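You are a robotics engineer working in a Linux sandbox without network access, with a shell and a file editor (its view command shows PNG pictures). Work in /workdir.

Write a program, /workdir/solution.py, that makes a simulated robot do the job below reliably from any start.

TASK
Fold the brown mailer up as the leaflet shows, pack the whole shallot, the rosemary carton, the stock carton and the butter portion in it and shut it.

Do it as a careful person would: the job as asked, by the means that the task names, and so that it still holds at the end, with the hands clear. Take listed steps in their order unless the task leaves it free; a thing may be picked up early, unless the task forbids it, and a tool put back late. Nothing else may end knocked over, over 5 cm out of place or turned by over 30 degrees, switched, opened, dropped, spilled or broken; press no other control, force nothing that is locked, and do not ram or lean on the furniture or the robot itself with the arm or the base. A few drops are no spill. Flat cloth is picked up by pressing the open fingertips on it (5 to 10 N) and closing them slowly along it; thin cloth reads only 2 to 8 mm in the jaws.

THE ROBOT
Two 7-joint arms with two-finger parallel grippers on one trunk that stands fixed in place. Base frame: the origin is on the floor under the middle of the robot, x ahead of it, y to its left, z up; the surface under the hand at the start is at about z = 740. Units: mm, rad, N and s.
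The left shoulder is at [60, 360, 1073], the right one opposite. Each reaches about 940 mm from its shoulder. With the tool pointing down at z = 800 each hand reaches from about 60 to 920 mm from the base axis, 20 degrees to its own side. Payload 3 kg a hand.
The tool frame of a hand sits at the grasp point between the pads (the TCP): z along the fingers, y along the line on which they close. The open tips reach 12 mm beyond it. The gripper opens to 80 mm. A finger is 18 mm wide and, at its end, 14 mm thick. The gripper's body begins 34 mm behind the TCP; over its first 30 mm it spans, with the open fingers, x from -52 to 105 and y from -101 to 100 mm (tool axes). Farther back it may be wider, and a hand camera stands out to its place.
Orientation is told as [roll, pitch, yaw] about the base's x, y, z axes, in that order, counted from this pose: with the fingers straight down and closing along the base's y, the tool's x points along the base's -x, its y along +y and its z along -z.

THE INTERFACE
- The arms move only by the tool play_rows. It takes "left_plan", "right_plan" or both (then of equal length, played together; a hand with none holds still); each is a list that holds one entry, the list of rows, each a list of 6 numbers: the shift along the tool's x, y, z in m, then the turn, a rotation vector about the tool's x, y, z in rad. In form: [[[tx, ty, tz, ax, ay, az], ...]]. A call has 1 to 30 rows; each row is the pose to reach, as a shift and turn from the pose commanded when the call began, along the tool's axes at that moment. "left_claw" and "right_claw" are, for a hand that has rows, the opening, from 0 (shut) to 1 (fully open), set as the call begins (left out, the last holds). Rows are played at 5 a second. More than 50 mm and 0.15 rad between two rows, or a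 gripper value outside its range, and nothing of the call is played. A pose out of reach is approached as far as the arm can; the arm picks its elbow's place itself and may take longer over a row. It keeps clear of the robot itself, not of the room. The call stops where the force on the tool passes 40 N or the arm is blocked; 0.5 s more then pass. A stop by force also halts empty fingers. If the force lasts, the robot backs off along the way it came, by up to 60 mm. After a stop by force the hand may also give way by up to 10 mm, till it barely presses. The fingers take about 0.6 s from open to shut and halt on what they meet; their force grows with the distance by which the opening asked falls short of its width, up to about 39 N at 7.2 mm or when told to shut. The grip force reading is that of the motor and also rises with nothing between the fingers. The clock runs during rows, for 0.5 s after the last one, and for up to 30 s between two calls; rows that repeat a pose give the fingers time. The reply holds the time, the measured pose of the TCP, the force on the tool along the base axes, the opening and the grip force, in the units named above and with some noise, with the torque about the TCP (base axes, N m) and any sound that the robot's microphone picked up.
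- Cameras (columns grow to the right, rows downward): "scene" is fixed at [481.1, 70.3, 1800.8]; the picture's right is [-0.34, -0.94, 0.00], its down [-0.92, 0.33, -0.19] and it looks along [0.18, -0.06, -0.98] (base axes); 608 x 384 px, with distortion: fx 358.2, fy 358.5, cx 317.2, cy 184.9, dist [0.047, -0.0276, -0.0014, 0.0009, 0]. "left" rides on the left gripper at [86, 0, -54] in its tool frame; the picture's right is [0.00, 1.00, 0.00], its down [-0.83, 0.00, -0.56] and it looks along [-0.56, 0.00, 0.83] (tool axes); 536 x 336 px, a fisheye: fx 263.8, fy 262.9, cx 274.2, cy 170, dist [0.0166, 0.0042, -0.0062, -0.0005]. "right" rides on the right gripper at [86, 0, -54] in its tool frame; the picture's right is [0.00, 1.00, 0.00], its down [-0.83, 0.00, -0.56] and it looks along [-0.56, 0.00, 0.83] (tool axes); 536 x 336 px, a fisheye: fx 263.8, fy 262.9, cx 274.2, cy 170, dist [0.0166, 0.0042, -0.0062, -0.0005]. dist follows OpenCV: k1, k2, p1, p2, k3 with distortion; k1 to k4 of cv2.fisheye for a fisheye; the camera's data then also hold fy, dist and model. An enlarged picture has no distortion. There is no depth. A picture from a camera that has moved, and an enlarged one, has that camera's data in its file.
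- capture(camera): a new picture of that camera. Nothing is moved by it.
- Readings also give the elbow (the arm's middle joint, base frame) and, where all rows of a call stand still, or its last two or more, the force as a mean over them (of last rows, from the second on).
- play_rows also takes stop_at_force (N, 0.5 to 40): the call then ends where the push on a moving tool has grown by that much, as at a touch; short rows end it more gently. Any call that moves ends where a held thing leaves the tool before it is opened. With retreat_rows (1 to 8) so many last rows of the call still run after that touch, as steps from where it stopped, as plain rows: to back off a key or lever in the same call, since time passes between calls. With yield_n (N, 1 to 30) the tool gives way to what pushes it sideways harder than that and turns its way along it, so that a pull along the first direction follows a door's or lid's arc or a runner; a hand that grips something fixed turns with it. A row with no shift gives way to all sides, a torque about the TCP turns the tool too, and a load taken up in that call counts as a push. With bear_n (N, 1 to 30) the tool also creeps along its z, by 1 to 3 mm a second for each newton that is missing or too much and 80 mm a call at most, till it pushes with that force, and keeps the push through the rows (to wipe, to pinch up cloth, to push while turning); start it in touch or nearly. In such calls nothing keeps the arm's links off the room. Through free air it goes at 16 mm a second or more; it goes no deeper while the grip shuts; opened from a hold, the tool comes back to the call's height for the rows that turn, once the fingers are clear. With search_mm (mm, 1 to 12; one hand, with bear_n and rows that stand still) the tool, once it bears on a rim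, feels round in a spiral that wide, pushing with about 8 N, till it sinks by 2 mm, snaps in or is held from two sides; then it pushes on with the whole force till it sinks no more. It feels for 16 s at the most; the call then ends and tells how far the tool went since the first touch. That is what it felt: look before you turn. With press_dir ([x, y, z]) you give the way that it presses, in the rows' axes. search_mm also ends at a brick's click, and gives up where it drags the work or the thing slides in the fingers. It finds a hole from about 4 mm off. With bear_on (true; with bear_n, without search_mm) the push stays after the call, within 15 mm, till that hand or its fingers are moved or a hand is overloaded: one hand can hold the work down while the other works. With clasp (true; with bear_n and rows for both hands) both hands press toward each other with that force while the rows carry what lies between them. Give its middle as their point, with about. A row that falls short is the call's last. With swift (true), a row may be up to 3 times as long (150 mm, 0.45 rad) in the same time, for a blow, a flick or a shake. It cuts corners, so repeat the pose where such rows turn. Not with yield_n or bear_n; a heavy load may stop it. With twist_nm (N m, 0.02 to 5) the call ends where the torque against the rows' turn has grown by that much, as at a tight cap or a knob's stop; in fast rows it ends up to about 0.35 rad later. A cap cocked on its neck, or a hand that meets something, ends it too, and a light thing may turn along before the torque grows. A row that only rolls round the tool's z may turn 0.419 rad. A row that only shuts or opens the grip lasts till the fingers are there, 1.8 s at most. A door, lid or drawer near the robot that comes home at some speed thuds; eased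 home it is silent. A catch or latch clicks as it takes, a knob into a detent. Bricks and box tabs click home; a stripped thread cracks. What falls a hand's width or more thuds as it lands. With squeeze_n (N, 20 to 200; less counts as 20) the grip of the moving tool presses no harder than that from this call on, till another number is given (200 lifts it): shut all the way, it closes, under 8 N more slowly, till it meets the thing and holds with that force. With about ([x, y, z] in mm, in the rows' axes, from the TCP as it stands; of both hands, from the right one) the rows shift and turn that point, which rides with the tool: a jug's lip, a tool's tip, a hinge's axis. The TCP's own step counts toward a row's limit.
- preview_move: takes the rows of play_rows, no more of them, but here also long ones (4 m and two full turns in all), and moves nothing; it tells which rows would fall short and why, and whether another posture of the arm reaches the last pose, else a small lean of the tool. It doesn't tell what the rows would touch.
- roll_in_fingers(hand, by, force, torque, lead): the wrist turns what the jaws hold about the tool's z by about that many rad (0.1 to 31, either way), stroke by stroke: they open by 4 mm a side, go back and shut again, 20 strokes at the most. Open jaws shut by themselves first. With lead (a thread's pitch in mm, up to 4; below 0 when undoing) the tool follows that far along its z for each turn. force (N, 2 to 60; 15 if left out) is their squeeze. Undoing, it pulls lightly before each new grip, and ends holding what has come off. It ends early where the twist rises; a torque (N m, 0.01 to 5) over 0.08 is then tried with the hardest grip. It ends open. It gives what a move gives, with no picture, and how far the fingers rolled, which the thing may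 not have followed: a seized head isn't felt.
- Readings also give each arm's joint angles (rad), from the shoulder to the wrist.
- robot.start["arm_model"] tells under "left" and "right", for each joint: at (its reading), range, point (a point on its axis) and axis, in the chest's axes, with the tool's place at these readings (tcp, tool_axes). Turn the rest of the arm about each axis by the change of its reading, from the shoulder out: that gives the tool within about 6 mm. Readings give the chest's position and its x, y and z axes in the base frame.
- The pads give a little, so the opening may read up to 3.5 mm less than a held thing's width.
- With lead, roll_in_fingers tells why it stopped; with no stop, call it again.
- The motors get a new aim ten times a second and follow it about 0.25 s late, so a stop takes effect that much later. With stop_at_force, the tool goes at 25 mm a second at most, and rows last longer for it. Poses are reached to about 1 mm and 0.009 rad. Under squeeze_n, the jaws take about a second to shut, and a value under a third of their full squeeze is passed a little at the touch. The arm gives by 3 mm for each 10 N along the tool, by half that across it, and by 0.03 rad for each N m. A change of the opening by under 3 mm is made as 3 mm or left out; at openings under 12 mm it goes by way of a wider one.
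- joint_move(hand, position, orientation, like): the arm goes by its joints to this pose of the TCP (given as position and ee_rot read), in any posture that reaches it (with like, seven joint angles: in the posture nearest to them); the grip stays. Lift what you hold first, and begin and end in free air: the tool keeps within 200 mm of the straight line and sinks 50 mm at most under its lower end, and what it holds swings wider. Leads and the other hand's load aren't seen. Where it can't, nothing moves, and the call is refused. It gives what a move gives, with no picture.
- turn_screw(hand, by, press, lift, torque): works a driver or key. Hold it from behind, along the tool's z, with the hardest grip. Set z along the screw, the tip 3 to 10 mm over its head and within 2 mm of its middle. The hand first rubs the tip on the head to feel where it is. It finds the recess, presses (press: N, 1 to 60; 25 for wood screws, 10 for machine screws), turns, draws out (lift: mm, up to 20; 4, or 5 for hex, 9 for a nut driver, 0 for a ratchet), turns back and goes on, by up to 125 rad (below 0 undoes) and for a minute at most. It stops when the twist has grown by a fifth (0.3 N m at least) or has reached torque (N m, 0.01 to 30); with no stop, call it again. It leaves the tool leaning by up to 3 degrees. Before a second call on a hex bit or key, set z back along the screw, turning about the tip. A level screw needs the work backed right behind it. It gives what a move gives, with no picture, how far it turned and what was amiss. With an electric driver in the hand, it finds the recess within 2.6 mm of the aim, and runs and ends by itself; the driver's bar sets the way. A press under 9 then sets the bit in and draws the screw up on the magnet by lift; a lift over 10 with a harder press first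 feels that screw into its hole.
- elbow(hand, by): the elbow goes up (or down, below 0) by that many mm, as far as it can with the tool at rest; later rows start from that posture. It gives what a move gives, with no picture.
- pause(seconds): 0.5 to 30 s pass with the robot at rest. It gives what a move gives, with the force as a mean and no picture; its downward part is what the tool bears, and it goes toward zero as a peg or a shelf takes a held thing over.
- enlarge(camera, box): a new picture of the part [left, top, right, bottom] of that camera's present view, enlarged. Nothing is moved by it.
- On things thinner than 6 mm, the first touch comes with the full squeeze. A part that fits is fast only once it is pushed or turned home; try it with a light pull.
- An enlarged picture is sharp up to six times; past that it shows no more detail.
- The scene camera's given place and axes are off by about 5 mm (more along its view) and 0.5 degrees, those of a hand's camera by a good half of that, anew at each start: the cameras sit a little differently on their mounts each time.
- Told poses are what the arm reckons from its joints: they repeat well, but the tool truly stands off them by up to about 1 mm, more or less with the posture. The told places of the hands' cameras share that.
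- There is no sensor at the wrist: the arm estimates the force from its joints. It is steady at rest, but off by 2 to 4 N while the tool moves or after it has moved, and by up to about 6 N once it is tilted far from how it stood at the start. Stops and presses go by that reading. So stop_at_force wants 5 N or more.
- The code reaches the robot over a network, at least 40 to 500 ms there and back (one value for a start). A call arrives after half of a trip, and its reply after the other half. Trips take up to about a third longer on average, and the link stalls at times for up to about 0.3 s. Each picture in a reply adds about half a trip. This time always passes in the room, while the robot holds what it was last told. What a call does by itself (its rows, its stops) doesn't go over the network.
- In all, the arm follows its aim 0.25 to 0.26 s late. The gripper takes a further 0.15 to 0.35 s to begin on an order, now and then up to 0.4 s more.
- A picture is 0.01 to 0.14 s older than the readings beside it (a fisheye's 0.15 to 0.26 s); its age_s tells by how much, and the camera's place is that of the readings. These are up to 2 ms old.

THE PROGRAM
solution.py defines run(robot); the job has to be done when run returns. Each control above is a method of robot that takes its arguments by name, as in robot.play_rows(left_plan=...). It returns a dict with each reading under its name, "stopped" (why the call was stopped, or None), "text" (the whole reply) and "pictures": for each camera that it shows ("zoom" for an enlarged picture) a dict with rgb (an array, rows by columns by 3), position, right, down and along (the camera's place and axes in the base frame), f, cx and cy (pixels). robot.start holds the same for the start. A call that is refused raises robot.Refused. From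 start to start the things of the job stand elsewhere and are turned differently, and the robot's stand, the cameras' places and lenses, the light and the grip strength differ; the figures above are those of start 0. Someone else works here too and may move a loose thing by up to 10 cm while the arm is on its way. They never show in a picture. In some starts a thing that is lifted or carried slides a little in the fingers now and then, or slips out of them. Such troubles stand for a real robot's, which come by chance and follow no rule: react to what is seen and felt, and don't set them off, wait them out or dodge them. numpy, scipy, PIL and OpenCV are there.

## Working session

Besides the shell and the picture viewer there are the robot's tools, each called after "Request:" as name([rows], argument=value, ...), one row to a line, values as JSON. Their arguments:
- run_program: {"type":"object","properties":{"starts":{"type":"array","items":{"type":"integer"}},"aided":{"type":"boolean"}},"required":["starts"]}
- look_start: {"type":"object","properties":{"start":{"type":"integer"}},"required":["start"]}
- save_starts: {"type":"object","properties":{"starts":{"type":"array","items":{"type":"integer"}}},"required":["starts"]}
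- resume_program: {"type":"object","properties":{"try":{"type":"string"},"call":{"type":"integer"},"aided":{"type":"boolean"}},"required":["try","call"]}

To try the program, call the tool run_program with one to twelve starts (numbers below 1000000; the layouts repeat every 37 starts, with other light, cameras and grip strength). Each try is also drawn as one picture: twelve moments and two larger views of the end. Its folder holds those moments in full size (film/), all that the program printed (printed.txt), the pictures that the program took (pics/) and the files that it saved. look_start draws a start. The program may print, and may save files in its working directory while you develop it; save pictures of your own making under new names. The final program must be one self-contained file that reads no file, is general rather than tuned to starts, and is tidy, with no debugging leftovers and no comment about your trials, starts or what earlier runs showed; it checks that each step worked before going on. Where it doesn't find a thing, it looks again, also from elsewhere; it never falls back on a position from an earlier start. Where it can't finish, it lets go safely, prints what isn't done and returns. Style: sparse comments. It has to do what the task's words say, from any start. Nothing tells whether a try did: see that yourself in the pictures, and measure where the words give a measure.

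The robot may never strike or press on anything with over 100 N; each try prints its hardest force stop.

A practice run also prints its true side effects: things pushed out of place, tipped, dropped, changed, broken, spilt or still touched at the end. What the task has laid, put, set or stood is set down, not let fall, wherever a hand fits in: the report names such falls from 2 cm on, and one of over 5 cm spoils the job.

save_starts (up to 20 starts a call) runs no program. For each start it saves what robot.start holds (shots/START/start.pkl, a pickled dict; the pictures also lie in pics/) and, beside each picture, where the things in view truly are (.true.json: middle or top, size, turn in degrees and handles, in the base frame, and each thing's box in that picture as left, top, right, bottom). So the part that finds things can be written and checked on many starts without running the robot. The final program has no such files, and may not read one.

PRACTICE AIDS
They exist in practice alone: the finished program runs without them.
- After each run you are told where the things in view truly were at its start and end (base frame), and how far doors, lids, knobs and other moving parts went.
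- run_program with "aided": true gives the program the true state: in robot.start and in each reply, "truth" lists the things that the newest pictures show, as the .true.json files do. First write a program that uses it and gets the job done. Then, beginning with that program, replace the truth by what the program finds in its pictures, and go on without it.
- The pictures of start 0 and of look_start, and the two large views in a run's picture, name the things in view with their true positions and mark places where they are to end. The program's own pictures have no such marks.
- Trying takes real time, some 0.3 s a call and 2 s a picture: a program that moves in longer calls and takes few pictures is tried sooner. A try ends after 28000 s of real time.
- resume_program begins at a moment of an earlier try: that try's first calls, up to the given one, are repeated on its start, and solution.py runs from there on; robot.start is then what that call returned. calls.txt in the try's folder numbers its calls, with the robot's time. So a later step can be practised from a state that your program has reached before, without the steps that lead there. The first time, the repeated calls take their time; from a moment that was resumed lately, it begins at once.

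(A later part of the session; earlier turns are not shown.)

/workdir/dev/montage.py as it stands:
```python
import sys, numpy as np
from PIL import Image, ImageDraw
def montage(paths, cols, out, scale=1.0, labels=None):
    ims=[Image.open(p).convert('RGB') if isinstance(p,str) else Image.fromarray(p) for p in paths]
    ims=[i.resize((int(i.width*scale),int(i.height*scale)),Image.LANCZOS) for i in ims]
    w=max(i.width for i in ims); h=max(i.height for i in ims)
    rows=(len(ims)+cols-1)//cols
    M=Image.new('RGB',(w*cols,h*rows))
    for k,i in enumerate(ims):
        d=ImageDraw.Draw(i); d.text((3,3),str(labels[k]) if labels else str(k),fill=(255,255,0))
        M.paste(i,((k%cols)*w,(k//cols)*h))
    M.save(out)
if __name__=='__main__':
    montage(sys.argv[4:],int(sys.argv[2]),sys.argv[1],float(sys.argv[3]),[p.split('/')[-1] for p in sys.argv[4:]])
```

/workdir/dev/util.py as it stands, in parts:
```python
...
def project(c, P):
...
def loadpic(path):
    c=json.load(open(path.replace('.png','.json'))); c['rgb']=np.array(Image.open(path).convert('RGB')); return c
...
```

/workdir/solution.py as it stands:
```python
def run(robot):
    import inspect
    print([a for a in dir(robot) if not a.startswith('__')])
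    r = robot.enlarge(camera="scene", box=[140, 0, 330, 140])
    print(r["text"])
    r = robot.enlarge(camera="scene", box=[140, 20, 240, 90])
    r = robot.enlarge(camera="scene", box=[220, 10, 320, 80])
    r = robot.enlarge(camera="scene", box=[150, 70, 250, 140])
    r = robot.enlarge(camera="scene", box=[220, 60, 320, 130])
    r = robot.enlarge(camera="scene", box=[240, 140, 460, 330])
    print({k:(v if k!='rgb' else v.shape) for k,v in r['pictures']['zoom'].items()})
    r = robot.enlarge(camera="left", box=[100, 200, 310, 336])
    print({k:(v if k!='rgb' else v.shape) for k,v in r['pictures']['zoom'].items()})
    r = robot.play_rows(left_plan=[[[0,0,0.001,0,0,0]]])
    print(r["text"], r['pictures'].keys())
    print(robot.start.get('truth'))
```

View /workdir/view/m0.png

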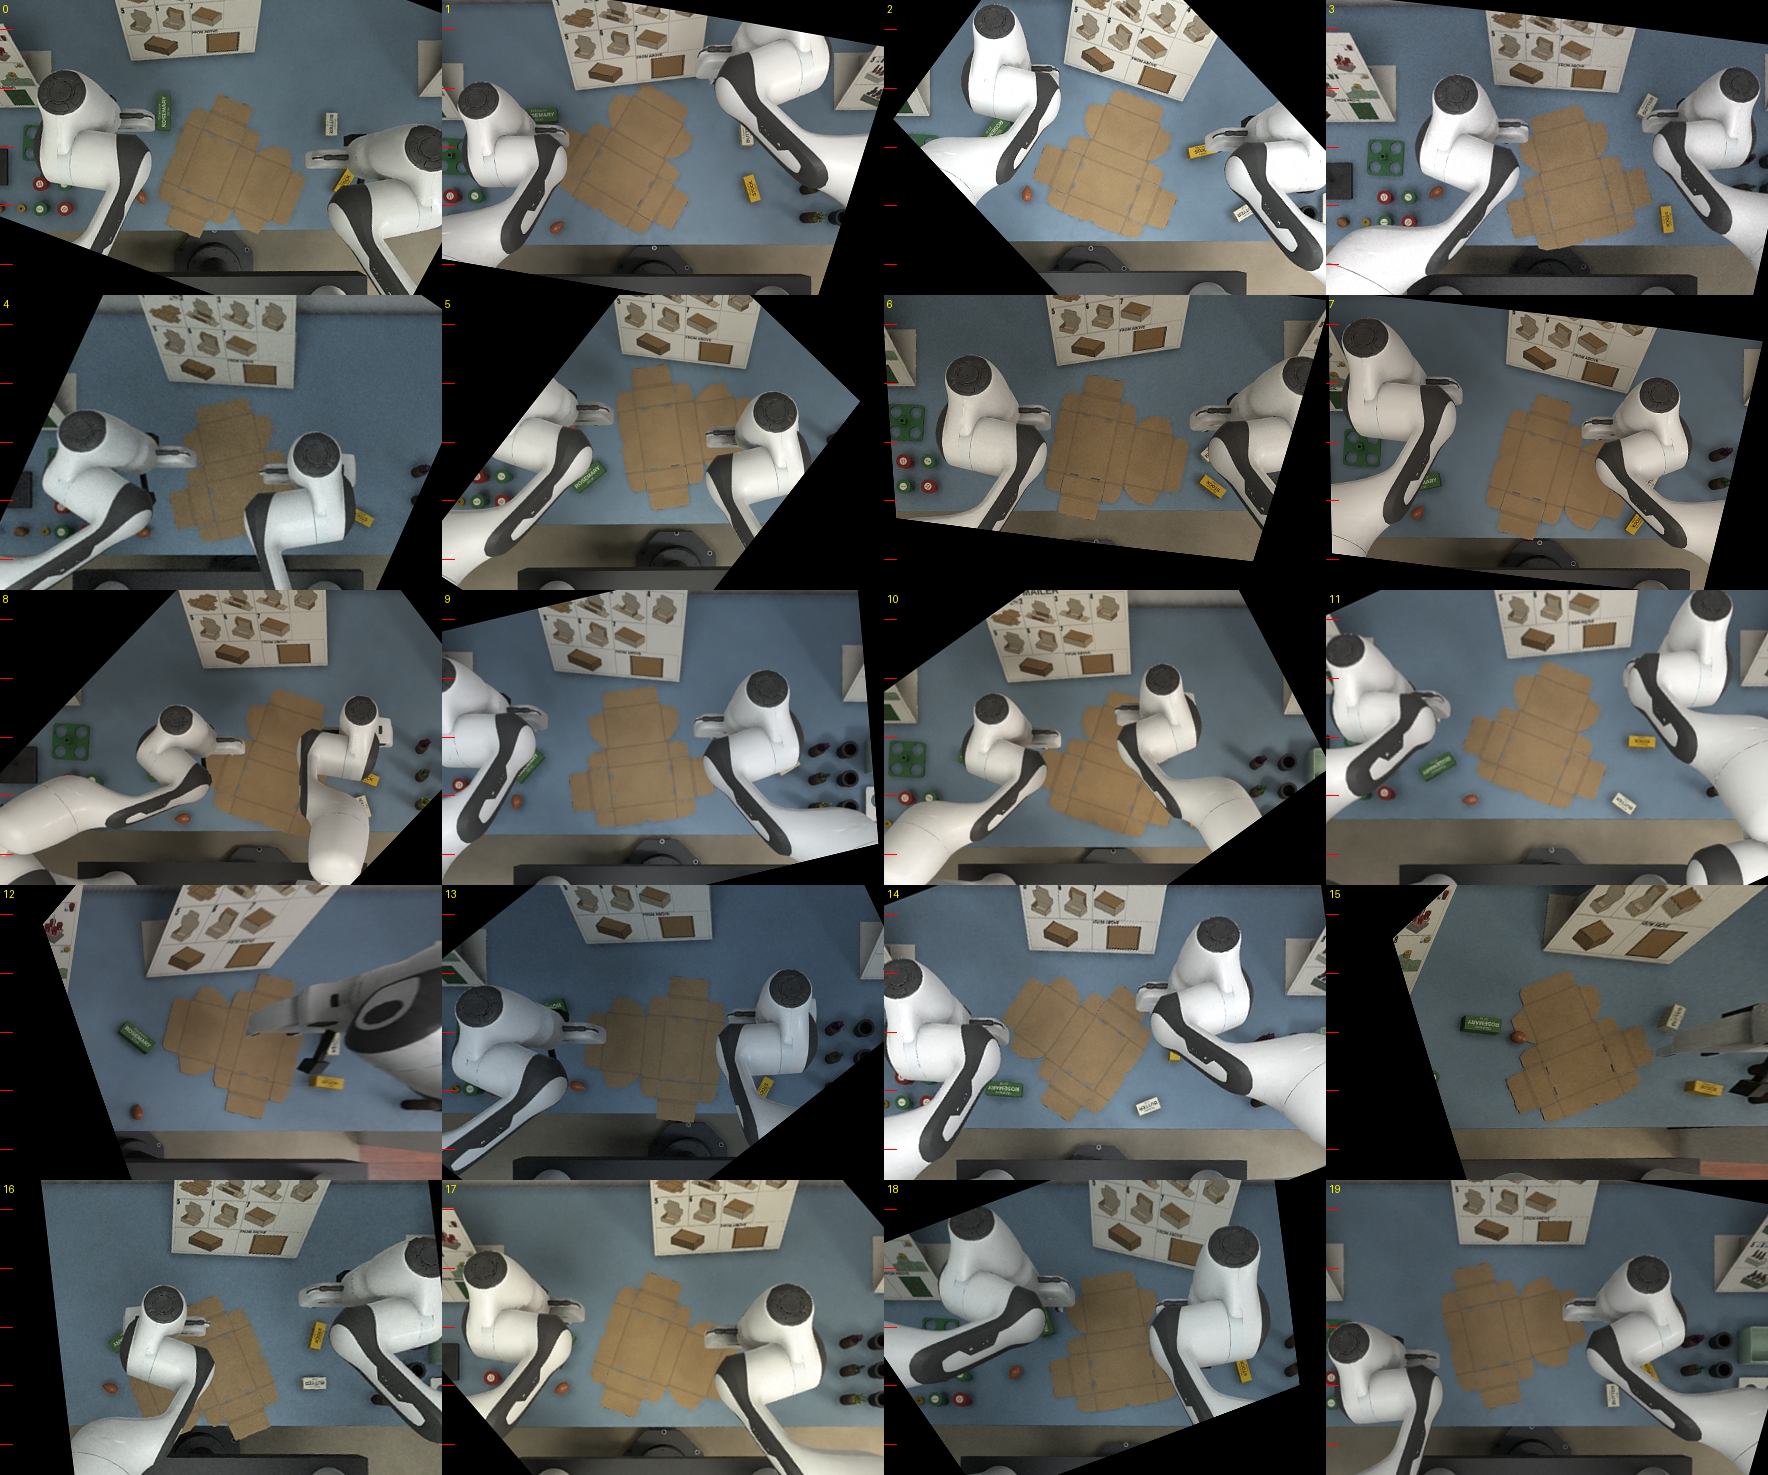

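View /workdir/view/m1.png

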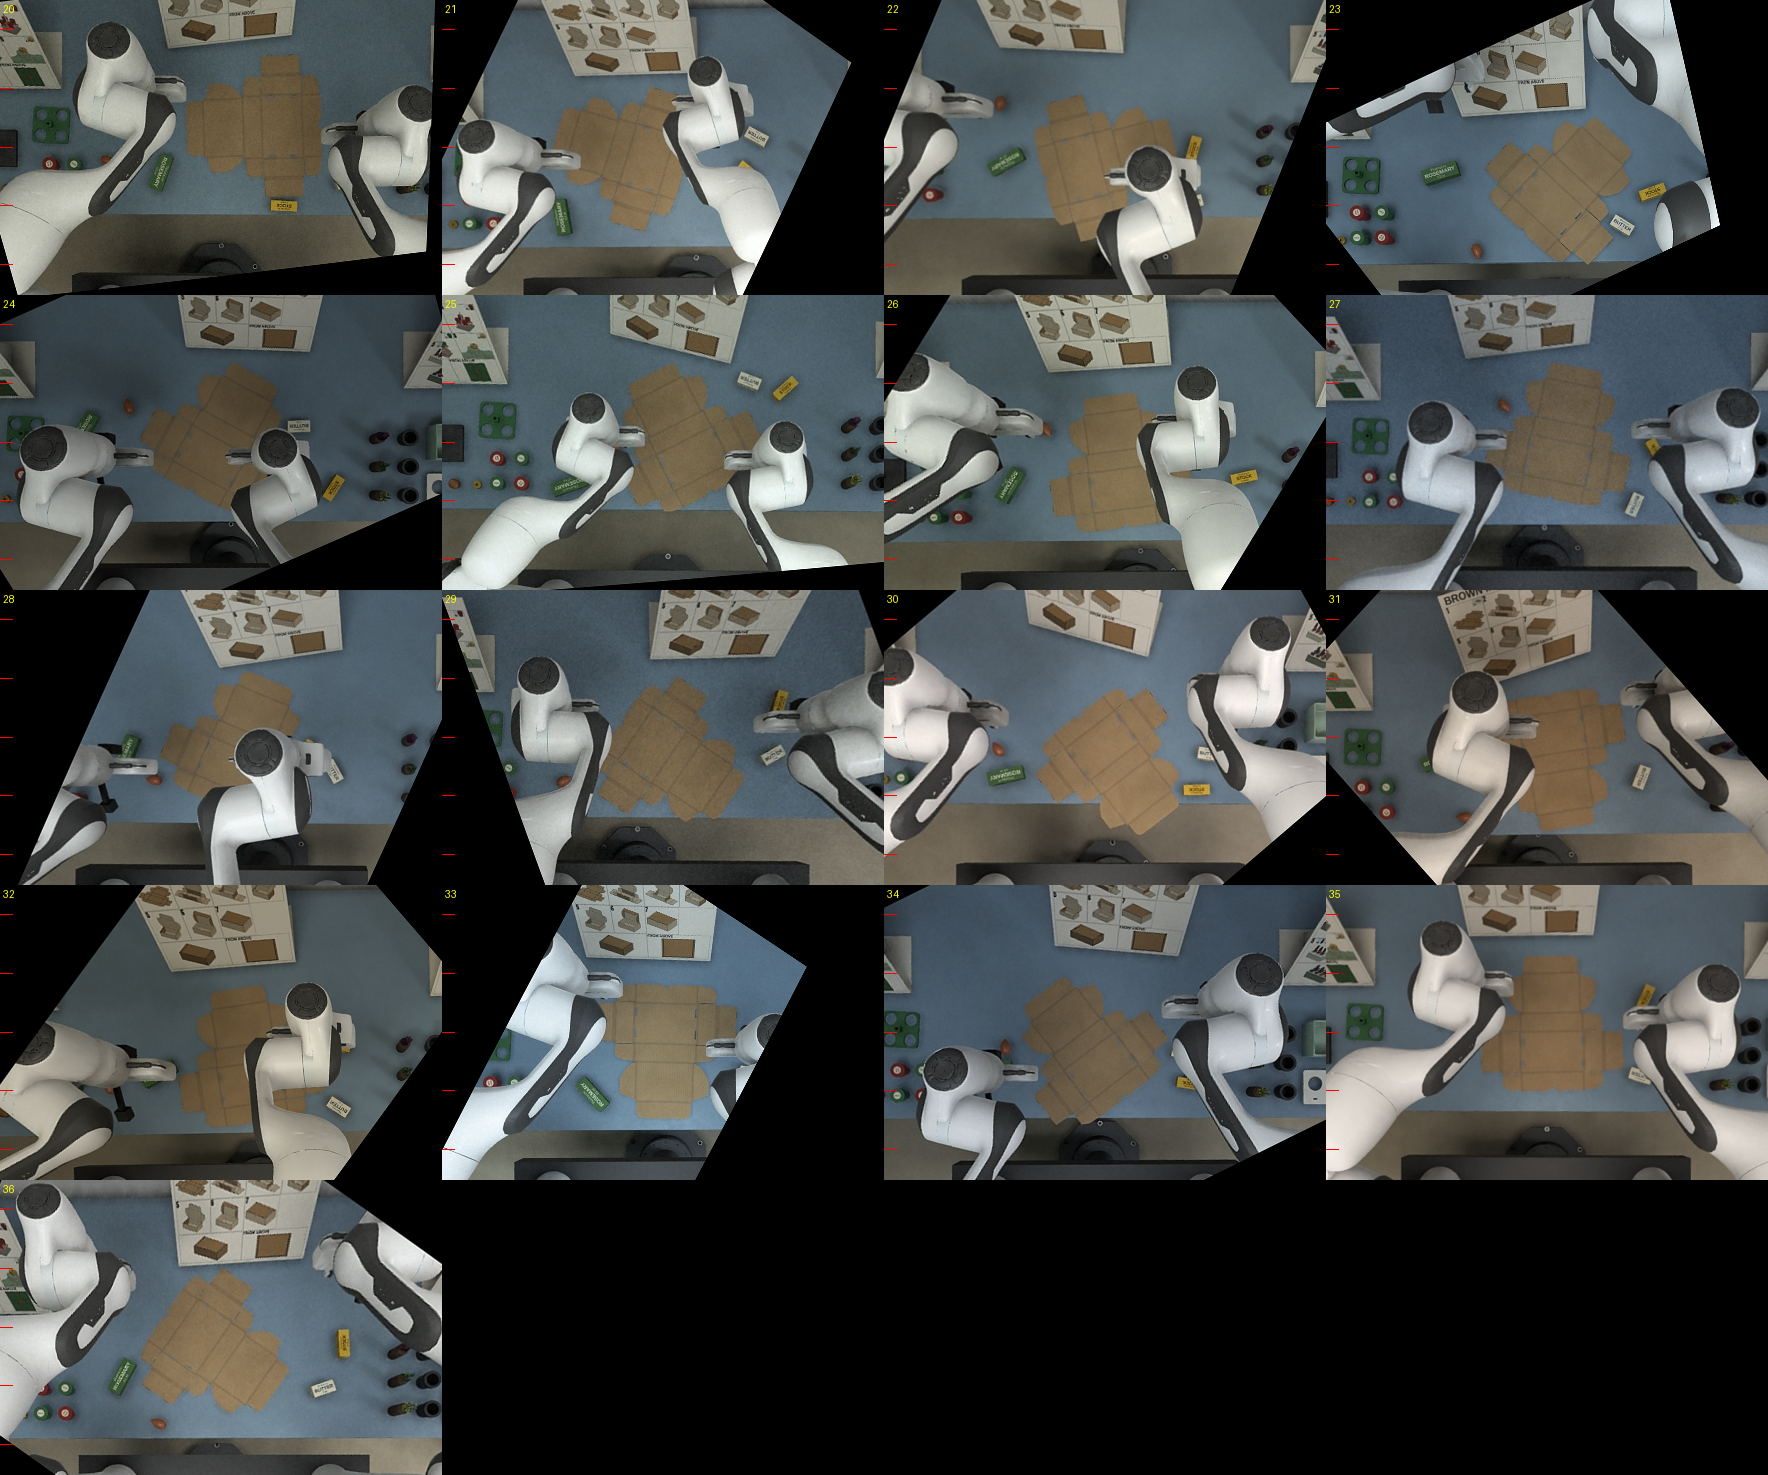

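```bash
cd /workdir; cat > dev/lib.py <<'E'
import numpy as np, cv2
from scipy.spatial.transform import Rotation as Rot
R0 = np.diag([-1.0, 1.0, -1.0])
def rotv(v): return Rot.from_rotvec(np.asarray(v,float)).as_matrix()
def logv(R): return Rot.from_matrix(R).as_rotvec()
def Rx(a): return rotv([np.radians(a),0,0])
def Ry(a): return rotv([0,np.radians(a),0])
def Rz(a): return rotv([0,0,np.radians(a)])
def pose(p,R=np.eye(3)):
    T=np.eye(4); T[:3,:3]=R; T[:3,3]=p; return T
inv=np.linalg.inv
def blend(A,B,t):
    return pose(A[:3,3]+(B[:3,3]-A[:3,3])*t, A[:3,:3]@rotv(logv(A[:3,:3].T@B[:3,:3])*t))
def gap(A,B): return np.linalg.norm(A[:3,3]-B[:3,3]), np.linalg.norm(logv(A[:3,:3].T@B[:3,:3]))
class Bot:
    def __init__(s,robot):
        s.robot=robot; s.r=dict(robot.start); s.cmd={h:s.at(h) for h in ('left','right')}; s.n=0
    def at(s,h): return pose(s.r[h+'_position'],Rot.from_euler('xyz',s.r[h+'_ee_rot']).as_matrix()@R0)
    def force(s,h): return np.array(s.r[h+'_wrist_force'])
    def take(s,r):
        s.n+=1; s.r.update(r); return r
    def play(s,plans,claws={},**kw):
        a=dict(kw)
        for h,P in plans.items():
            I=inv(s.cmd[h]); a[h+'_plan']=[[[float(v) for v in np.r_[(I@T)[:3,3]/1000,logv((I@T)[:3,:3])]] for T in P]]
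            if h in claws: a[h+'_claw']=float(claws[h])
        r=s.take(s.robot.play_rows(**a))
        for h,P in plans.items():
            d,an=gap(P[-1],s.at(h))
            s.cmd[h]=s.at(h) if r['stopped'] or d>12 or 'bear_n' in kw or 'yield_n' in kw else P[-1]
        return r
    def go(s,left=None,right=None,v=45,w=0.14,claws={},hold=0,**kw):
        W={h:(P if isinstance(P,list) else [P]) for h,P in (('left',left),('right',right)) if P is not None}
        K=max(len(P) for P in W.values()); rows={h:[] for h in W}; last={h:s.cmd[h] for h in W}
        for k in range(K):
            tg={h:W[h][min(k,len(W[h])-1)] for h in W}
            n=max(1,int(np.ceil(max(max(gap(last[h],tg[h])[0]/v,gap(last[h],tg[h])[1]/w) for h in W)-1e-6)))
            for h in W: rows[h]+=[blend(last[h],tg[h],(i+1)/n) for i in range(n)]
            last=tg
        for h in W: rows[h]+=[rows[h][-1]]*hold
        N=len(rows[h])
        for i in range(0,N,30):
            r=s.play({h:rows[h][i:i+30] for h in W},claws if i==0 else {},**kw)
            if r['stopped']: print('STOP',r['stopped']); break
        return r
    def claw(s,h,c,n=4,**kw): return s.play({h:[s.cmd[h]]*n},{h:c},**kw)
    def pic(s,c): s.n+=1; return s.robot.capture(camera=c)['pictures'][c]
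    def zoom(s,c,box): s.n+=1; return s.robot.enlarge(camera=c,box=[int(v) for v in box])['pictures']['zoom']
    def truth(s): return {t['name']:t for t in s.r.get('truth',[])}
    def show(s,h,tag=''):
        print(s.n,tag,h,s.r[h+'_position'],'F',s.r[h+'_wrist_force'],'T',s.r[h+'_torque'],'w',s.r[h+'_grip_width'],s.r['stopped'] or '')
def down(p,yaw=0,pitch=0,roll=0): return pose(p,Rz(yaw)@Ry(pitch)@Rx(roll)@R0)
E
cat > dev/mk.sh <<'E'
#!/bin/bash
cd /workdir; cat dev/lib.py "$@" > solution.py; python3 -m py_compile solution.py
E
chmod +x dev/mk.sh
cat > dev/e1.py <<'E'
def run(robot):
    b=Bot(robot)
    b.go(left=down([520,420,1100]),right=down([520,-420,1100]))
    p=b.pic('scene')
    for box in ([265,145,365,215],[265,205,365,275],[265,260,365,330],[345,160,445,230],[345,230,445,300]):
        b.zoom('scene',box)
    # look at the right fingers with the left camera
    b.go(left=down([520,150,1000],-90,-45),right=down([520,-60,1000],0))
    b.pic('left'); b.zoom('left',[190,20,350,180])
    b.go(right=down([520,-60,1000],90))
    b.pic('left'); b.zoom('left',[190,20,350,180])
    b.claw('right',0)
    b.pic('left'); b.zoom('left',[190,20,350,180])
    b.go(right=down([520,-60,1000],0))
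    b.pic('left'); b.zoom('left',[190,20,350,180])
    b.pic('right')
    b.pic('scene')
    print(b.r['text'])
E
dev/mk.sh dev/e1.py
```

```text
(no output)
```

Request:
run_program(starts=[0])

```text
start 0: the program ran to its end; ended at 24 s after 21 calls; force stops 0; side effects: none; picture: runs/004_start0/film.png
truly, at the start (base frame, mm): brown mailer middle [540.0, 45.0, 742.0], turned 157.0 degrees; whole shallot middle [436.0, 274.0, 755.0], turned -157.0 degrees; brown mailer inside top [539.0, 41.0, 743.0], turned 157.0 degrees; rosemary carton middle [722.0, 196.0, 751.0], turned 0.0 degrees; stock carton middle [484.0, -410.0, 751.0], turned -32.0 degrees; butter portion middle [678.0, -366.0, 751.0], turned 178.0 degrees; brown mailer left lid wing middle [575.0, -187.0, 742.0], turned to 0.0 degrees (shut 90.0, open 0.0); brown mailer tuck flap middle [427.0, -227.0, 742.0], turned to 0.0 degrees (shut 90.0, open 0.0); brown mailer lid middle [464.0, -139.0, 742.0], turned to -0.0 degrees (shut 90.0, open 0.0); brown mailer front wall middle [579.0, 138.0, 742.0], turned to -0.0 degrees (shut 90.0, open 0.0); brown mailer left back ear middle [628.0, -99.0, 742.0], turned to -0.0 degrees (shut 90.0, open 0.0); brown mailer right front ear middle [453.0, 189.0, 742.0], turned to -0.0 degrees (shut 90.0, open 0.0); brown mailer back wall middle [502.0, -48.0, 742.0], turned to 0.0 degrees (shut 90.0, open 0.0); brown mailer left front ear middle [704.0, 85.0, 742.0], turned to -0.0 degrees (shut 90.0, open 0.0); brown mailer right lid wing middle [352.0, -95.0, 742.0], turned to 0.0 degrees (shut 90.0, open 0.0); decaf pod middle [482.0, 520.0, 762.0], turned 60.0 degrees
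truly, at the end (base frame, mm): brown mailer middle [540.0, 45.0, 742.0], turned 157.0 degrees; whole shallot middle [436.0, 274.0, 755.0], turned -157.0 degrees; brown mailer inside top [539.0, 41.0, 743.0], turned 157.0 degrees; rosemary carton middle [722.0, 196.0, 751.0], turned 0.0 degrees; stock carton middle [484.0, -410.0, 751.0], turned -32.0 degrees; butter portion middle [678.0, -366.0, 751.0], turned 178.0 degrees; brown mailer back wall middle [502.0, -48.0, 742.0], turned to 0.0 degrees (shut 90.0, open 0.0); brown mailer front wall middle [579.0, 138.0, 742.0], turned to -0.0 degrees (shut 90.0, open 0.0); brown mailer right front ear middle [453.0, 189.0, 742.0], turned to -0.0 degrees (shut 90.0, open 0.0); brown mailer lid middle [464.0, -139.0, 742.0], turned to -0.0 degrees (shut 90.0, open 0.0); brown mailer left back ear middle [628.0, -99.0, 742.0], turned to -0.0 degrees (shut 90.0, open 0.0); brown mailer right outer wall middle [411.0, 99.0, 742.0], turned to 0.0 degrees (shut 90.0, open 0.0); brown mailer left lid wing middle [575.0, -187.0, 742.0], turned to 0.0 degrees (shut 90.0, open 0.0); brown mailer right wall top middle [379.0, 112.0, 742.0], turned to -0.0 degrees (shut 90.0, open 0.0); brown mailer right back ear middle [377.0, 6.0, 742.0], turned to -0.0 degrees (shut 90.0, open 0.0); brown mailer left outer wall middle [670.0, -9.0, 742.0], turned to 0.0 degrees (shut 90.0, open 0.0)
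truly, parts that move: brown mailer left lid wing turns from 90 (shut) to 0 (open) degrees: 0 at the start, 0 to 0 on the way, 0 at the end; brown mailer tuck flap turns from 90 (shut) to 0 (open) degrees: 0 at the start, 0 to 0 on the way, 0 at the end; brown mailer lid turns from 90 (shut) to 0 (open) degrees: -0 at the start, -0 to -0 on the way, -0 at the end; brown mailer front wall turns from 90 (shut) to 0 (open) degrees: -0 at the start, -0 to -0 on the way, -0 at the end; brown mailer left back ear turns from 90 (shut) to 0 (open) degrees: -0 at the start, -0 to -0 on the way, -0 at the end; brown mailer right front ear turns from 90 (shut) to 0 (open) degrees: -0 at the start, -0 to -0 on the way, -0 at the end; brown mailer back wall turns from 90 (shut) to 0 (open) degrees: 0 at the start, 0 to 0 on the way, 0 at the end; brown mailer left front ear turns from 90 (shut) to 0 (open) degrees: -0 at the start, -0 to -0 on the way, -0 at the end
time: 21.4
left_position: [520.2, 149.5, 999.8]
left_ee_rot: [-0.002, -0.789, -1.571]
left_wrist_force: [0.6, -0.1, -2.3]
left_torque: [-0.22, -0.04, -0.1]
left_grip_width: 79.9
left_grip_force: 0.0
left_joint angles: [0.538, -0.051, -0.295, 2.414, 1.061, 0.89, -2.08]
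left_elbow: [126.0, 347.9, 1392.8]
right_position: [520.1, -60.4, 1000.5]
right_ee_rot: [0.002, -0.002, -0.005]
right_wrist_force: [-0.7, -0.2, 1.9]
right_torque: [-0.05, -0.17, 0.03]
right_grip_width: 0.0
right_grip_force: 30.0
right_joint angles: [0.286, 0.087, 0.295, 2.157, -0.031, 0.899, 0.606]
right_elbow: [155.1, -306.9, 1381.0]
right joints allow a turn about the tool's z of: [1.396, -4.189]
chest position: [-0.0, -0.0, 1073.1]
chest axes: [[1.0, 0.0, 0.0], [0.0, 1.0, 0.0], [0.0, 0.0, 1.0]]
```

```bash
cd /workdir; ls runs/004_start0/pics/*.png | tr '\n' ' '; python3 dev/montage.py view/a.png 3 1.0 $(ls runs/004_start0/pics/*.png | tail -10 | head -9)
```

```text
runs/004_start0/pics/000_left.png runs/004_start0/pics/000_right.png runs/004_start0/pics/000_scene.png runs/004_start0/pics/002_scene.png runs/004_start0/pics/003_zoom.png runs/004_start0/pics/004_zoom.png runs/004_start0/pics/005_zoom.png runs/004_start0/pics/006_zoom.png runs/004_start0/pics/007_zoom.png runs/004_start0/pics/010_left.png runs/004_start0/pics/011_zoom.png runs/004_start0/pics/013_left.png runs/004_start0/pics/014_zoom.png runs/004_start0/pics/017_left.png runs/004_start0/pics/018_zoom.png runs/004_start0/pics/021_left.png runs/004_start0/pics/022_zoom.png runs/004_start0/pics/023_right.png runs/004_start0/pics/024_scene.png 
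```

View /workdir/view/a.png

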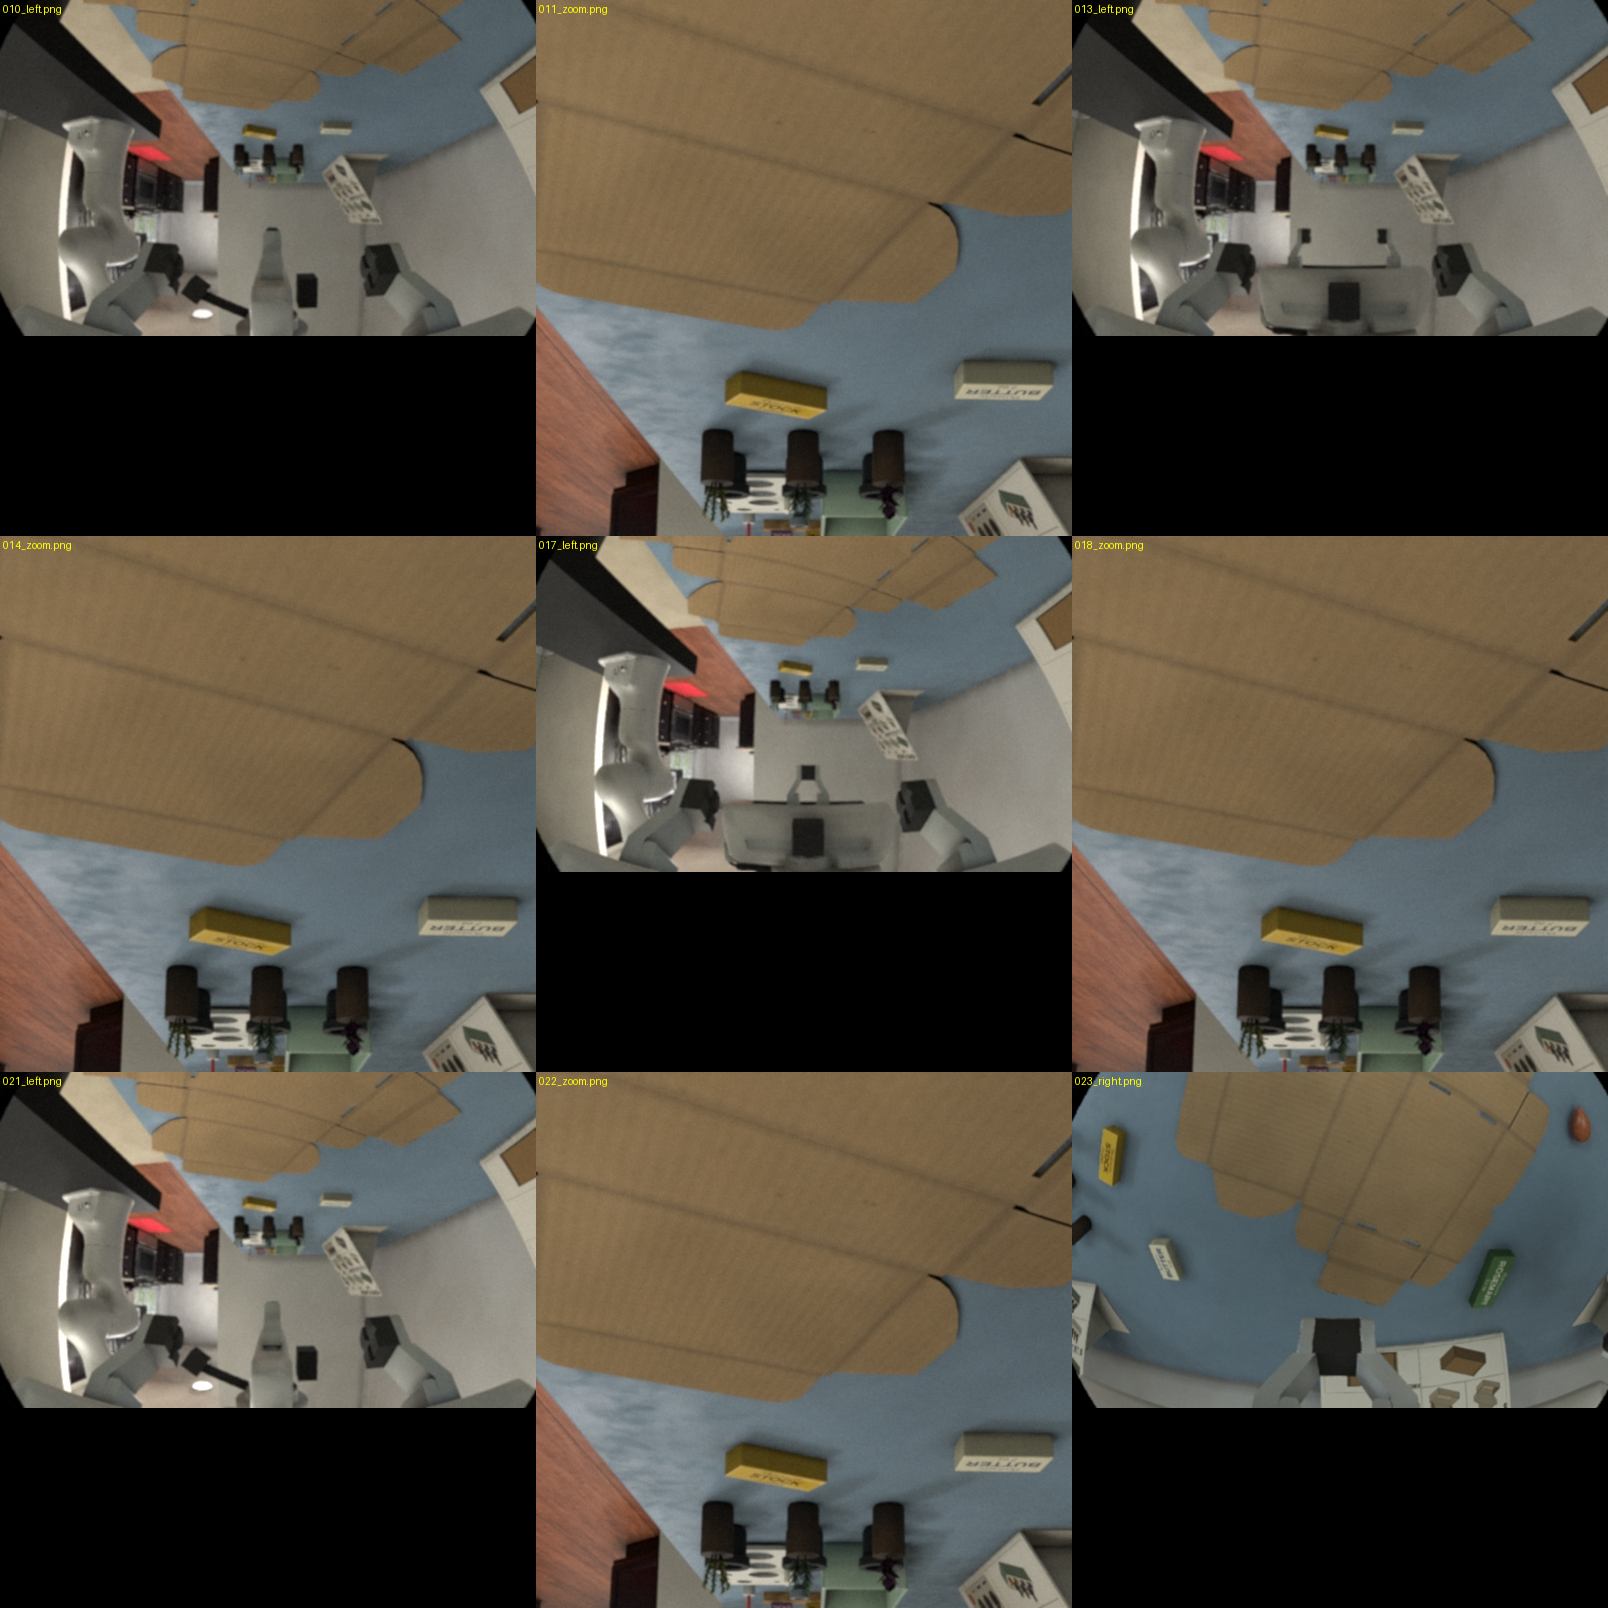

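```bash
cd /workdir; python3 - <<'E'
import sys; sys.path.insert(0,'dev')
from util import *; from montage import *
from collections import defaultdict
D=defaultdict(lambda: defaultdict(list))
for i in range(37):
    t=truth(i); m=t['brown mailer']; c=np.array(m['centre']); 
    # refine yaw from far parts
    a=np.radians(m['yaw'])
    if 'brown mailer tuck flap' in t:
        v=np.array(t['brown mailer tuck flap']['centre'])-c; a=np.arctan2(v[1],v[0])-np.pi/2
    R=np.array([[np.cos(a),-np.sin(a),0],[np.sin(a),np.cos(a),0],[0,0,1]]); c[2]=740
    for n,e in t.items():
        if n.startswith('brown mailer '):
            for k in ('centre','pivot','top'):
                if k in e: D[n][k].append(R.T@(np.array(e[k])-c))
            if 'handles' in e: D[n]['handle'].append(R.T@(np.array(e['handles'][0])-c))
            if 'axis' in e: D[n]['axis'].append(R.T@np.array(e['axis'])); D[n]['so'].append(e['shut_open']); D[n]['now'].append([e['now']])
for n in sorted(D):
    print(n[13:],len(D[n]['centre']),*[f"{k}={np.round(np.mean(v,0),1).tolist()}" for k,v in D[n].items() if v])
a=np.radians(157.3); R=np.array([[np.cos(a),-np.sin(a),0],[np.sin(a),np.cos(a),0],[0,0,1]])
res=0.4
X,Y=np.meshgrid(np.arange(-260,260,res),np.arange(340,-160,-res))
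P=np.stack([X,Y,0*X],-1)@R.T+[540,45,743]
out=np.zeros(X.shape+(3,),np.uint8)
for n in ['002_scene','003_zoom','004_zoom','005_zoom','006_zoom','007_zoom']:
    c=loadpic(f'runs/004_start0/pics/{n}.png'); uv=project(c,P).astype(np.float32)
    im=cv2.remap(c['rgb'],uv[...,0],uv[...,1],cv2.INTER_CUBIC); h,w=c['rgb'].shape[:2]
    ok=(uv[...,0]>2)&(uv[...,0]<w-3)&(uv[...,1]>2)&(uv[...,1]<h-3); out[ok]=im[ok]
out=np.clip(out*1.4,0,255).astype(np.uint8)
for x in range(-250,260,50): cv2.line(out,(int((x+260)/res),0),(int((x+260)/res),15),(255,255,0)); cv2.putText(out,str(x),(int((x+260)/res),28),0,0.5,(255,255,0))
for y in range(-150,340,50): cv2.line(out,(0,int((340-y)/res)),(15,int((340-y)/res)),(255,255,0)); cv2.putText(out,str(y),(16,int((340-y)/res)),0,0.5,(255,255,0))
Image.fromarray(out).save('view/a.png')
E
```

```text
back wall 20 centre=[-0.3, 100.8, 1.6] pivot=[-0.2, 68.9, 1.6] axis=[1.0, 0.0, 0.0] so=[90.0, 0.0] now=[-0.0]
front wall 18 centre=[0.0, -100.3, 1.9] pivot=[0.0, -69.0, 1.9] axis=[-1.0, -0.0, 0.0] so=[90.0, 0.0] now=[0.0]
inside 0 top=[-0.1, 4.0, 3.0]
left back ear 29 centre=[-136.1, 99.3, 1.7] pivot=[-105.0, 101.2, 1.7] handle=[-162.0, 95.2, 1.7] axis=[-0.0, 1.0, 0.0] so=[90.0, 0.0] now=[0.0]
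left front ear 19 centre=[-136.0, -99.2, 1.6] pivot=[-104.9, -101.2, 1.6] handle=[-161.8, -95.2, 1.6] axis=[-0.0, 1.0, 0.0] so=[90.0, 0.0] now=[0.0]
left inner wall 24 centre=[-209.2, 0.1, 1.6] pivot=[-178.0, -0.1, 1.6] handle=[-232.5, -0.1, 1.6] axis=[0.0, 1.0, 0.0] so=[90.0, 0.0] now=[0.0]
left lid wing 25 centre=[-120.8, 201.3, 1.7] pivot=[-97.2, 197.9, 1.7] handle=[-143.3, 216.5, 1.7] axis=[-0.0, 1.0, 0.0] so=[90.0, 0.0] now=[0.0]
left outer wall 24 centre=[-140.0, -0.0, 1.6] pivot=[-108.3, 0.0, 1.6] axis=[-0.0, 1.0, 0.0] so=[90.0, 0.0] now=[0.0]
left wall top 26 centre=[-174.8, 0.1, 1.6] pivot=[-171.3, 0.1, 1.6] axis=[0.0, 1.0, 0.0] so=[90.0, 0.0] now=[0.0]
lid 17 centre=[-0.3, 199.5, 1.9] pivot=[-0.2, 132.2, 1.8] axis=[1.0, 0.0, 0.0] so=[90.0, 0.0] now=[0.0]
right back ear 20 centre=[136.0, 99.4, 1.6] pivot=[104.8, 101.5, 1.6] handle=[161.8, 95.2, 1.6] axis=[0.0, -1.0, 0.0] so=[90.0, 0.0] now=[0.0]
right front ear 22 centre=[136.1, -99.1, 1.7] pivot=[105.0, -101.1, 1.7] handle=[161.9, -95.1, 1.7] axis=[0.0, -1.0, 0.0] so=[90.0, 0.0] now=[0.0]
right inner wall 20 centre=[209.1, 0.2, 1.5] pivot=[178.1, 0.4, 1.5] handle=[232.4, 0.2, 1.5] axis=[0.0, -1.0, 0.0] so=[90.0, 0.0] now=[0.0]
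right lid wing 22 centre=[120.6, 201.5, 1.7] pivot=[97.0, 197.9, 1.7] handle=[142.9, 216.6, 1.7] axis=[0.0, -1.0, 0.0] so=[90.0, 0.0] now=[0.0]
right outer wall 24 centre=[139.9, 0.3, 1.6] pivot=[108.2, 0.2, 1.5] axis=[0.0, -1.0, 0.0] so=[90.0, 0.0] now=[0.0]
right wall top 22 centre=[174.9, 0.2, 1.5] pivot=[171.2, 0.2, 1.5] axis=[0.0, -1.0, 0.0] so=[90.0, 0.0] now=[0.0]
tuck flap 15 centre=[0.0, 294.8, 1.9] pivot=[0.0, 266.6, 1.0] handle=[-0.1, 314.8, 1.9] axis=[1.0, -0.0, 0.0] so=[90.0, 0.0] now=[0.0]
```

View /workdir/view/a.png

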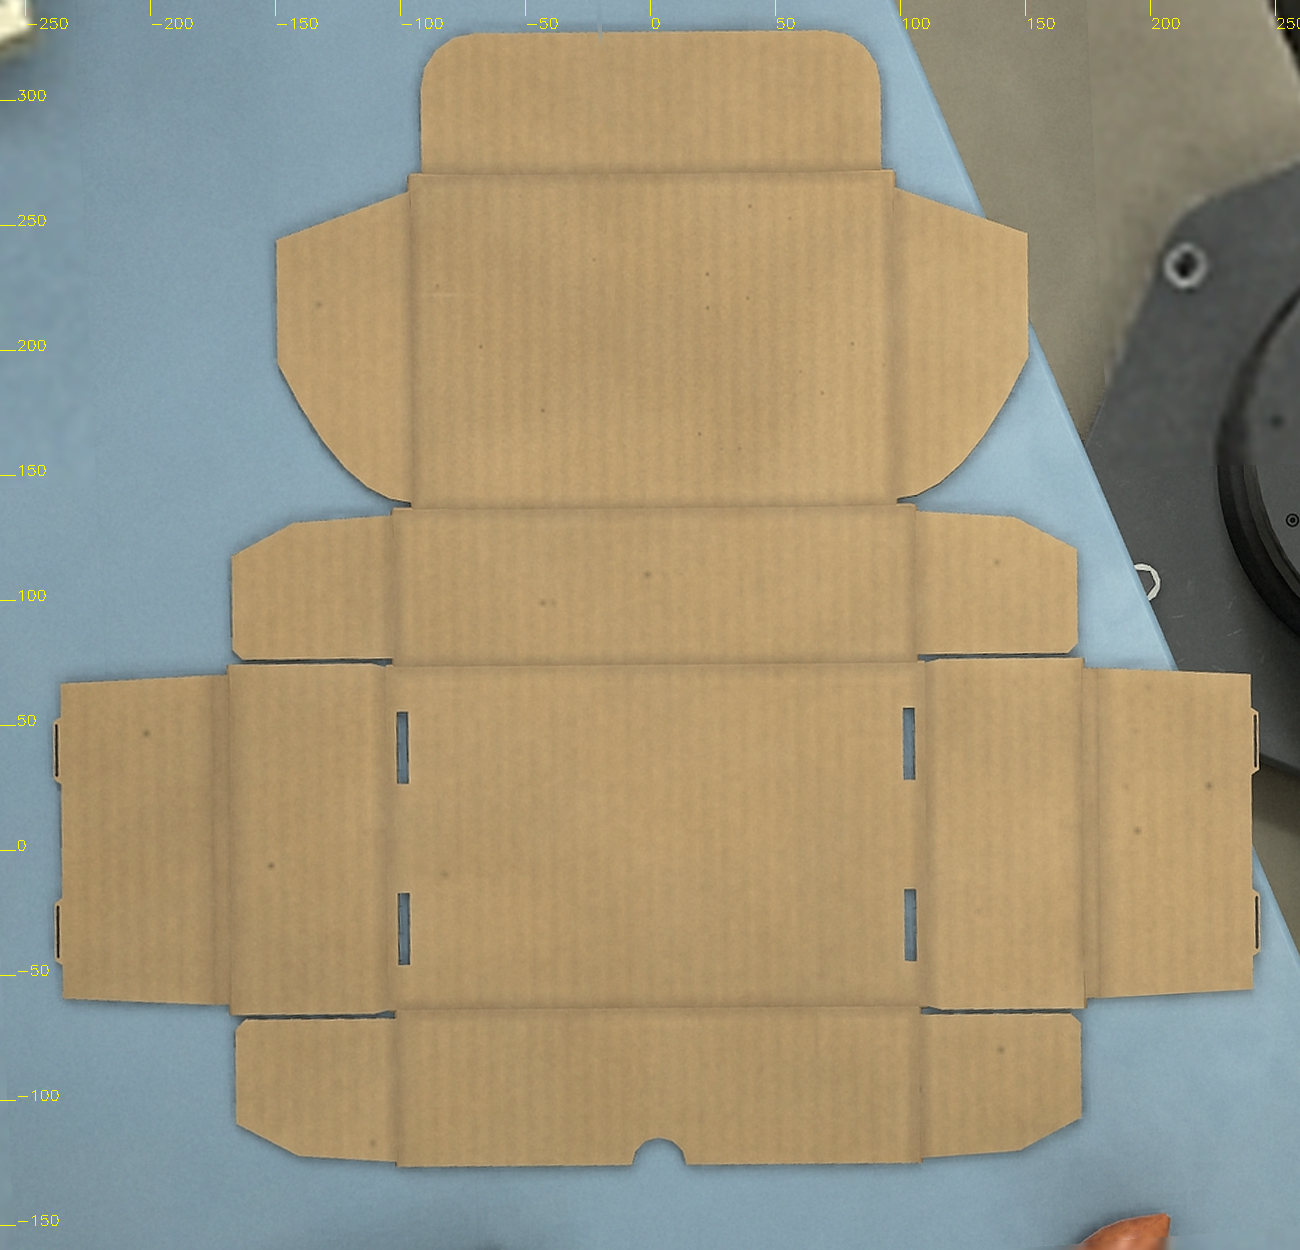

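```bash
cd /workdir; cat > dev/e1.py <<'E'
def run(robot):
    b=Bot(robot)
    b.go(left=down([520,130,1020],-90,-45),right=down([520,-60,1020],0))
    b.zoom('left',[220,200,330,310])
    b.go(right=down([520,-60,1020],90))
    b.zoom('left',[205,200,345,340])
    b.claw('right',0)
    b.zoom('left',[220,200,330,310])
    b.zoom('right',[190,200,350,336])
    b.claw('right',0.5)
    b.zoom('right',[170,200,370,336])
    b.go(left=down([520,200,1020],-90,-45),right=down([520,-60,1020],90))
    b.zoom('left',[170,130,380,336])
    b.go(right=down([520,-60,1020],0))
    b.zoom('left',[170,130,380,336])
E
dev/mk.sh dev/e1.py
```

```text
(no output)
```

Request:
run_program(starts=[35])

```text
start 35: the program crashed; ended at 7 s after 4 calls; force stops 0; side effects: none; picture: runs/005_start35/film.png
truly, at the start (base frame, mm): brown mailer middle [523.0, -19.0, 741.0], turned -89.0 degrees; whole shallot middle [686.0, 180.0, 755.0], turned 126.0 degrees; brown mailer inside top [527.0, -19.0, 743.0], turned -89.0 degrees; rosemary carton middle [636.0, 339.0, 751.0], turned -113.0 degrees; stock carton middle [701.0, -329.0, 751.0], turned 156.0 degrees; butter portion middle [441.0, -314.0, 751.0], turned 73.0 degrees; brown mailer left back ear middle [619.0, 120.0, 741.0], turned to 0.0 degrees (shut 90.0, open 0.0); brown mailer left inner wall middle [518.0, 190.0, 741.0], turned to 0.0 degrees (shut 90.0, open 0.0); brown mailer left wall top middle [519.0, 156.0, 741.0], turned to 0.0 degrees (shut 90.0, open 0.0); brown mailer left outer wall middle [519.0, 121.0, 741.0], turned to 0.0 degrees (shut 90.0, open 0.0); brown mailer left lid wing middle [721.0, 107.0, 741.0], turned to 0.0 degrees (shut 90.0, open 0.0); brown mailer right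 inner wall middle [528.0, -228.0, 741.0], turned to 0.0 degrees (shut 90.0, open 0.0); brown mailer right wall top middle [527.0, -194.0, 741.0], turned to 0.0 degrees (shut 90.0, open 0.0); brown mailer right outer wall middle [526.0, -159.0, 741.0], turned to 0.0 degrees (shut 90.0, open 0.0); brown mailer back wall middle [623.0, -16.0, 741.0], turned to -0.0 degrees (shut 90.0, open 0.0); brown mailer right back ear middle [625.0, -152.0, 741.0], turned to 0.0 degrees (shut 90.0, open 0.0)
truly, at the end (base frame, mm): brown mailer middle [523.0, -19.0, 741.0], turned -89.0 degrees; whole shallot middle [686.0, 180.0, 755.0], turned 126.0 degrees; brown mailer inside top [527.0, -19.0, 743.0], turned -89.0 degrees; rosemary carton middle [636.0, 339.0, 751.0], turned -113.0 degrees; stock carton middle [701.0, -329.0, 751.0], turned 156.0 degrees; butter portion middle [441.0, -314.0, 751.0], turned 73.0 degrees; brown mailer left outer wall middle [519.0, 121.0, 741.0], turned to 0.0 degrees (shut 90.0, open 0.0); brown mailer left wall top middle [519.0, 156.0, 741.0], turned to 0.0 degrees (shut 90.0, open 0.0); brown mailer left inner wall middle [518.0, 190.0, 741.0], turned to 0.0 degrees (shut 90.0, open 0.0); brown mailer right outer wall middle [526.0, -159.0, 741.0], turned to 0.0 degrees (shut 90.0, open 0.0); brown mailer left back ear middle [619.0, 120.0, 741.0], turned to 0.0 degrees (shut 90.0, open 0.0); brown mailer left front ear middle [420.0, 115.0, 741.0], turned to -0.0 degrees (shut 90.0, open 0.0); brown mailer front wall middle [423.0, -21.0, 741.0], turned to 0.0 degrees (shut 90.0, open 0.0); brown mailer back wall middle [623.0, -16.0, 741.0], turned to -0.0 degrees (shut 90.0, open 0.0); brown mailer right wall top middle [527.0,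 -194.0, 741.0], turned to 0.0 degrees (shut 90.0, open 0.0); brown mailer right front ear middle [427.0, -157.0, 741.0], turned to -0.0 degrees (shut 90.0, open 0.0)
truly, parts that move: brown mailer left back ear turns from 90 (shut) to 0 (open) degrees: 0 at the start, 0 to 0 on the way, 0 at the end; brown mailer left inner wall turns from 90 (shut) to 0 (open) degrees: 0 at the start, 0 to 0 on the way, 0 at the end; brown mailer left wall top turns from 90 (shut) to 0 (open) degrees: 0 at the start, 0 to 0 on the way, 0 at the end; brown mailer left outer wall turns from 90 (shut) to 0 (open) degrees: 0 at the start, 0 to 0 on the way, 0 at the end; brown mailer left lid wing turns from 90 (shut) to 0 (open) degrees: 0 at the start, 0 to 0 on the way, 0 at the end; brown mailer right inner wall turns from 90 (shut) to 0 (open) degrees: 0 at the start, 0 to 0 on the way, 0 at the end; brown mailer right wall top turns from 90 (shut) to 0 (open) degrees: 0 at the start, 0 to 0 on the way, 0 at the end; brown mailer right outer wall turns from 90 (shut) to 0 (open) degrees: 0 at the start, 0 to 0 on the way, 0 at the end
Traceback (most recent call last):
  File "solution.py", line 58, in run
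    b.zoom('left',[205,200,345,340])
    ~~~~~~^^^^^^^^^^^^^^^^^^^^^^^^^^
  File "solution.py", line 48, in zoom
    def zoom(s,c,box): s.n+=1; return s.robot.enlarge(camera=c,box=[int(v) for v in box])['pictures']['zoom']
                                      ~~~~~~~~~~~~~~~^^^^^^^^^^^^^^^^^^^^^^^^^^^^^^^^^^^^
Refused: 340 is not a number from 0 to 336
```

```bash
cd /workdir; python3 - <<'E'
import sys; sys.path.insert(0,'dev')
from util import *; from montage import *
d=sorted(glob.glob('runs/*'))[-1]
L=sorted(glob.glob(d+'/pics/*zoom.png')); print(L)
montage([np.clip(np.array(Image.open(p).convert('RGB'))[::-1,::-1]*1.3,0,255).astype(np.uint8) for p in L],4,'view/a.png',0.9)
E
```

```text
['runs/005_start35/pics/002_zoom.png']
```

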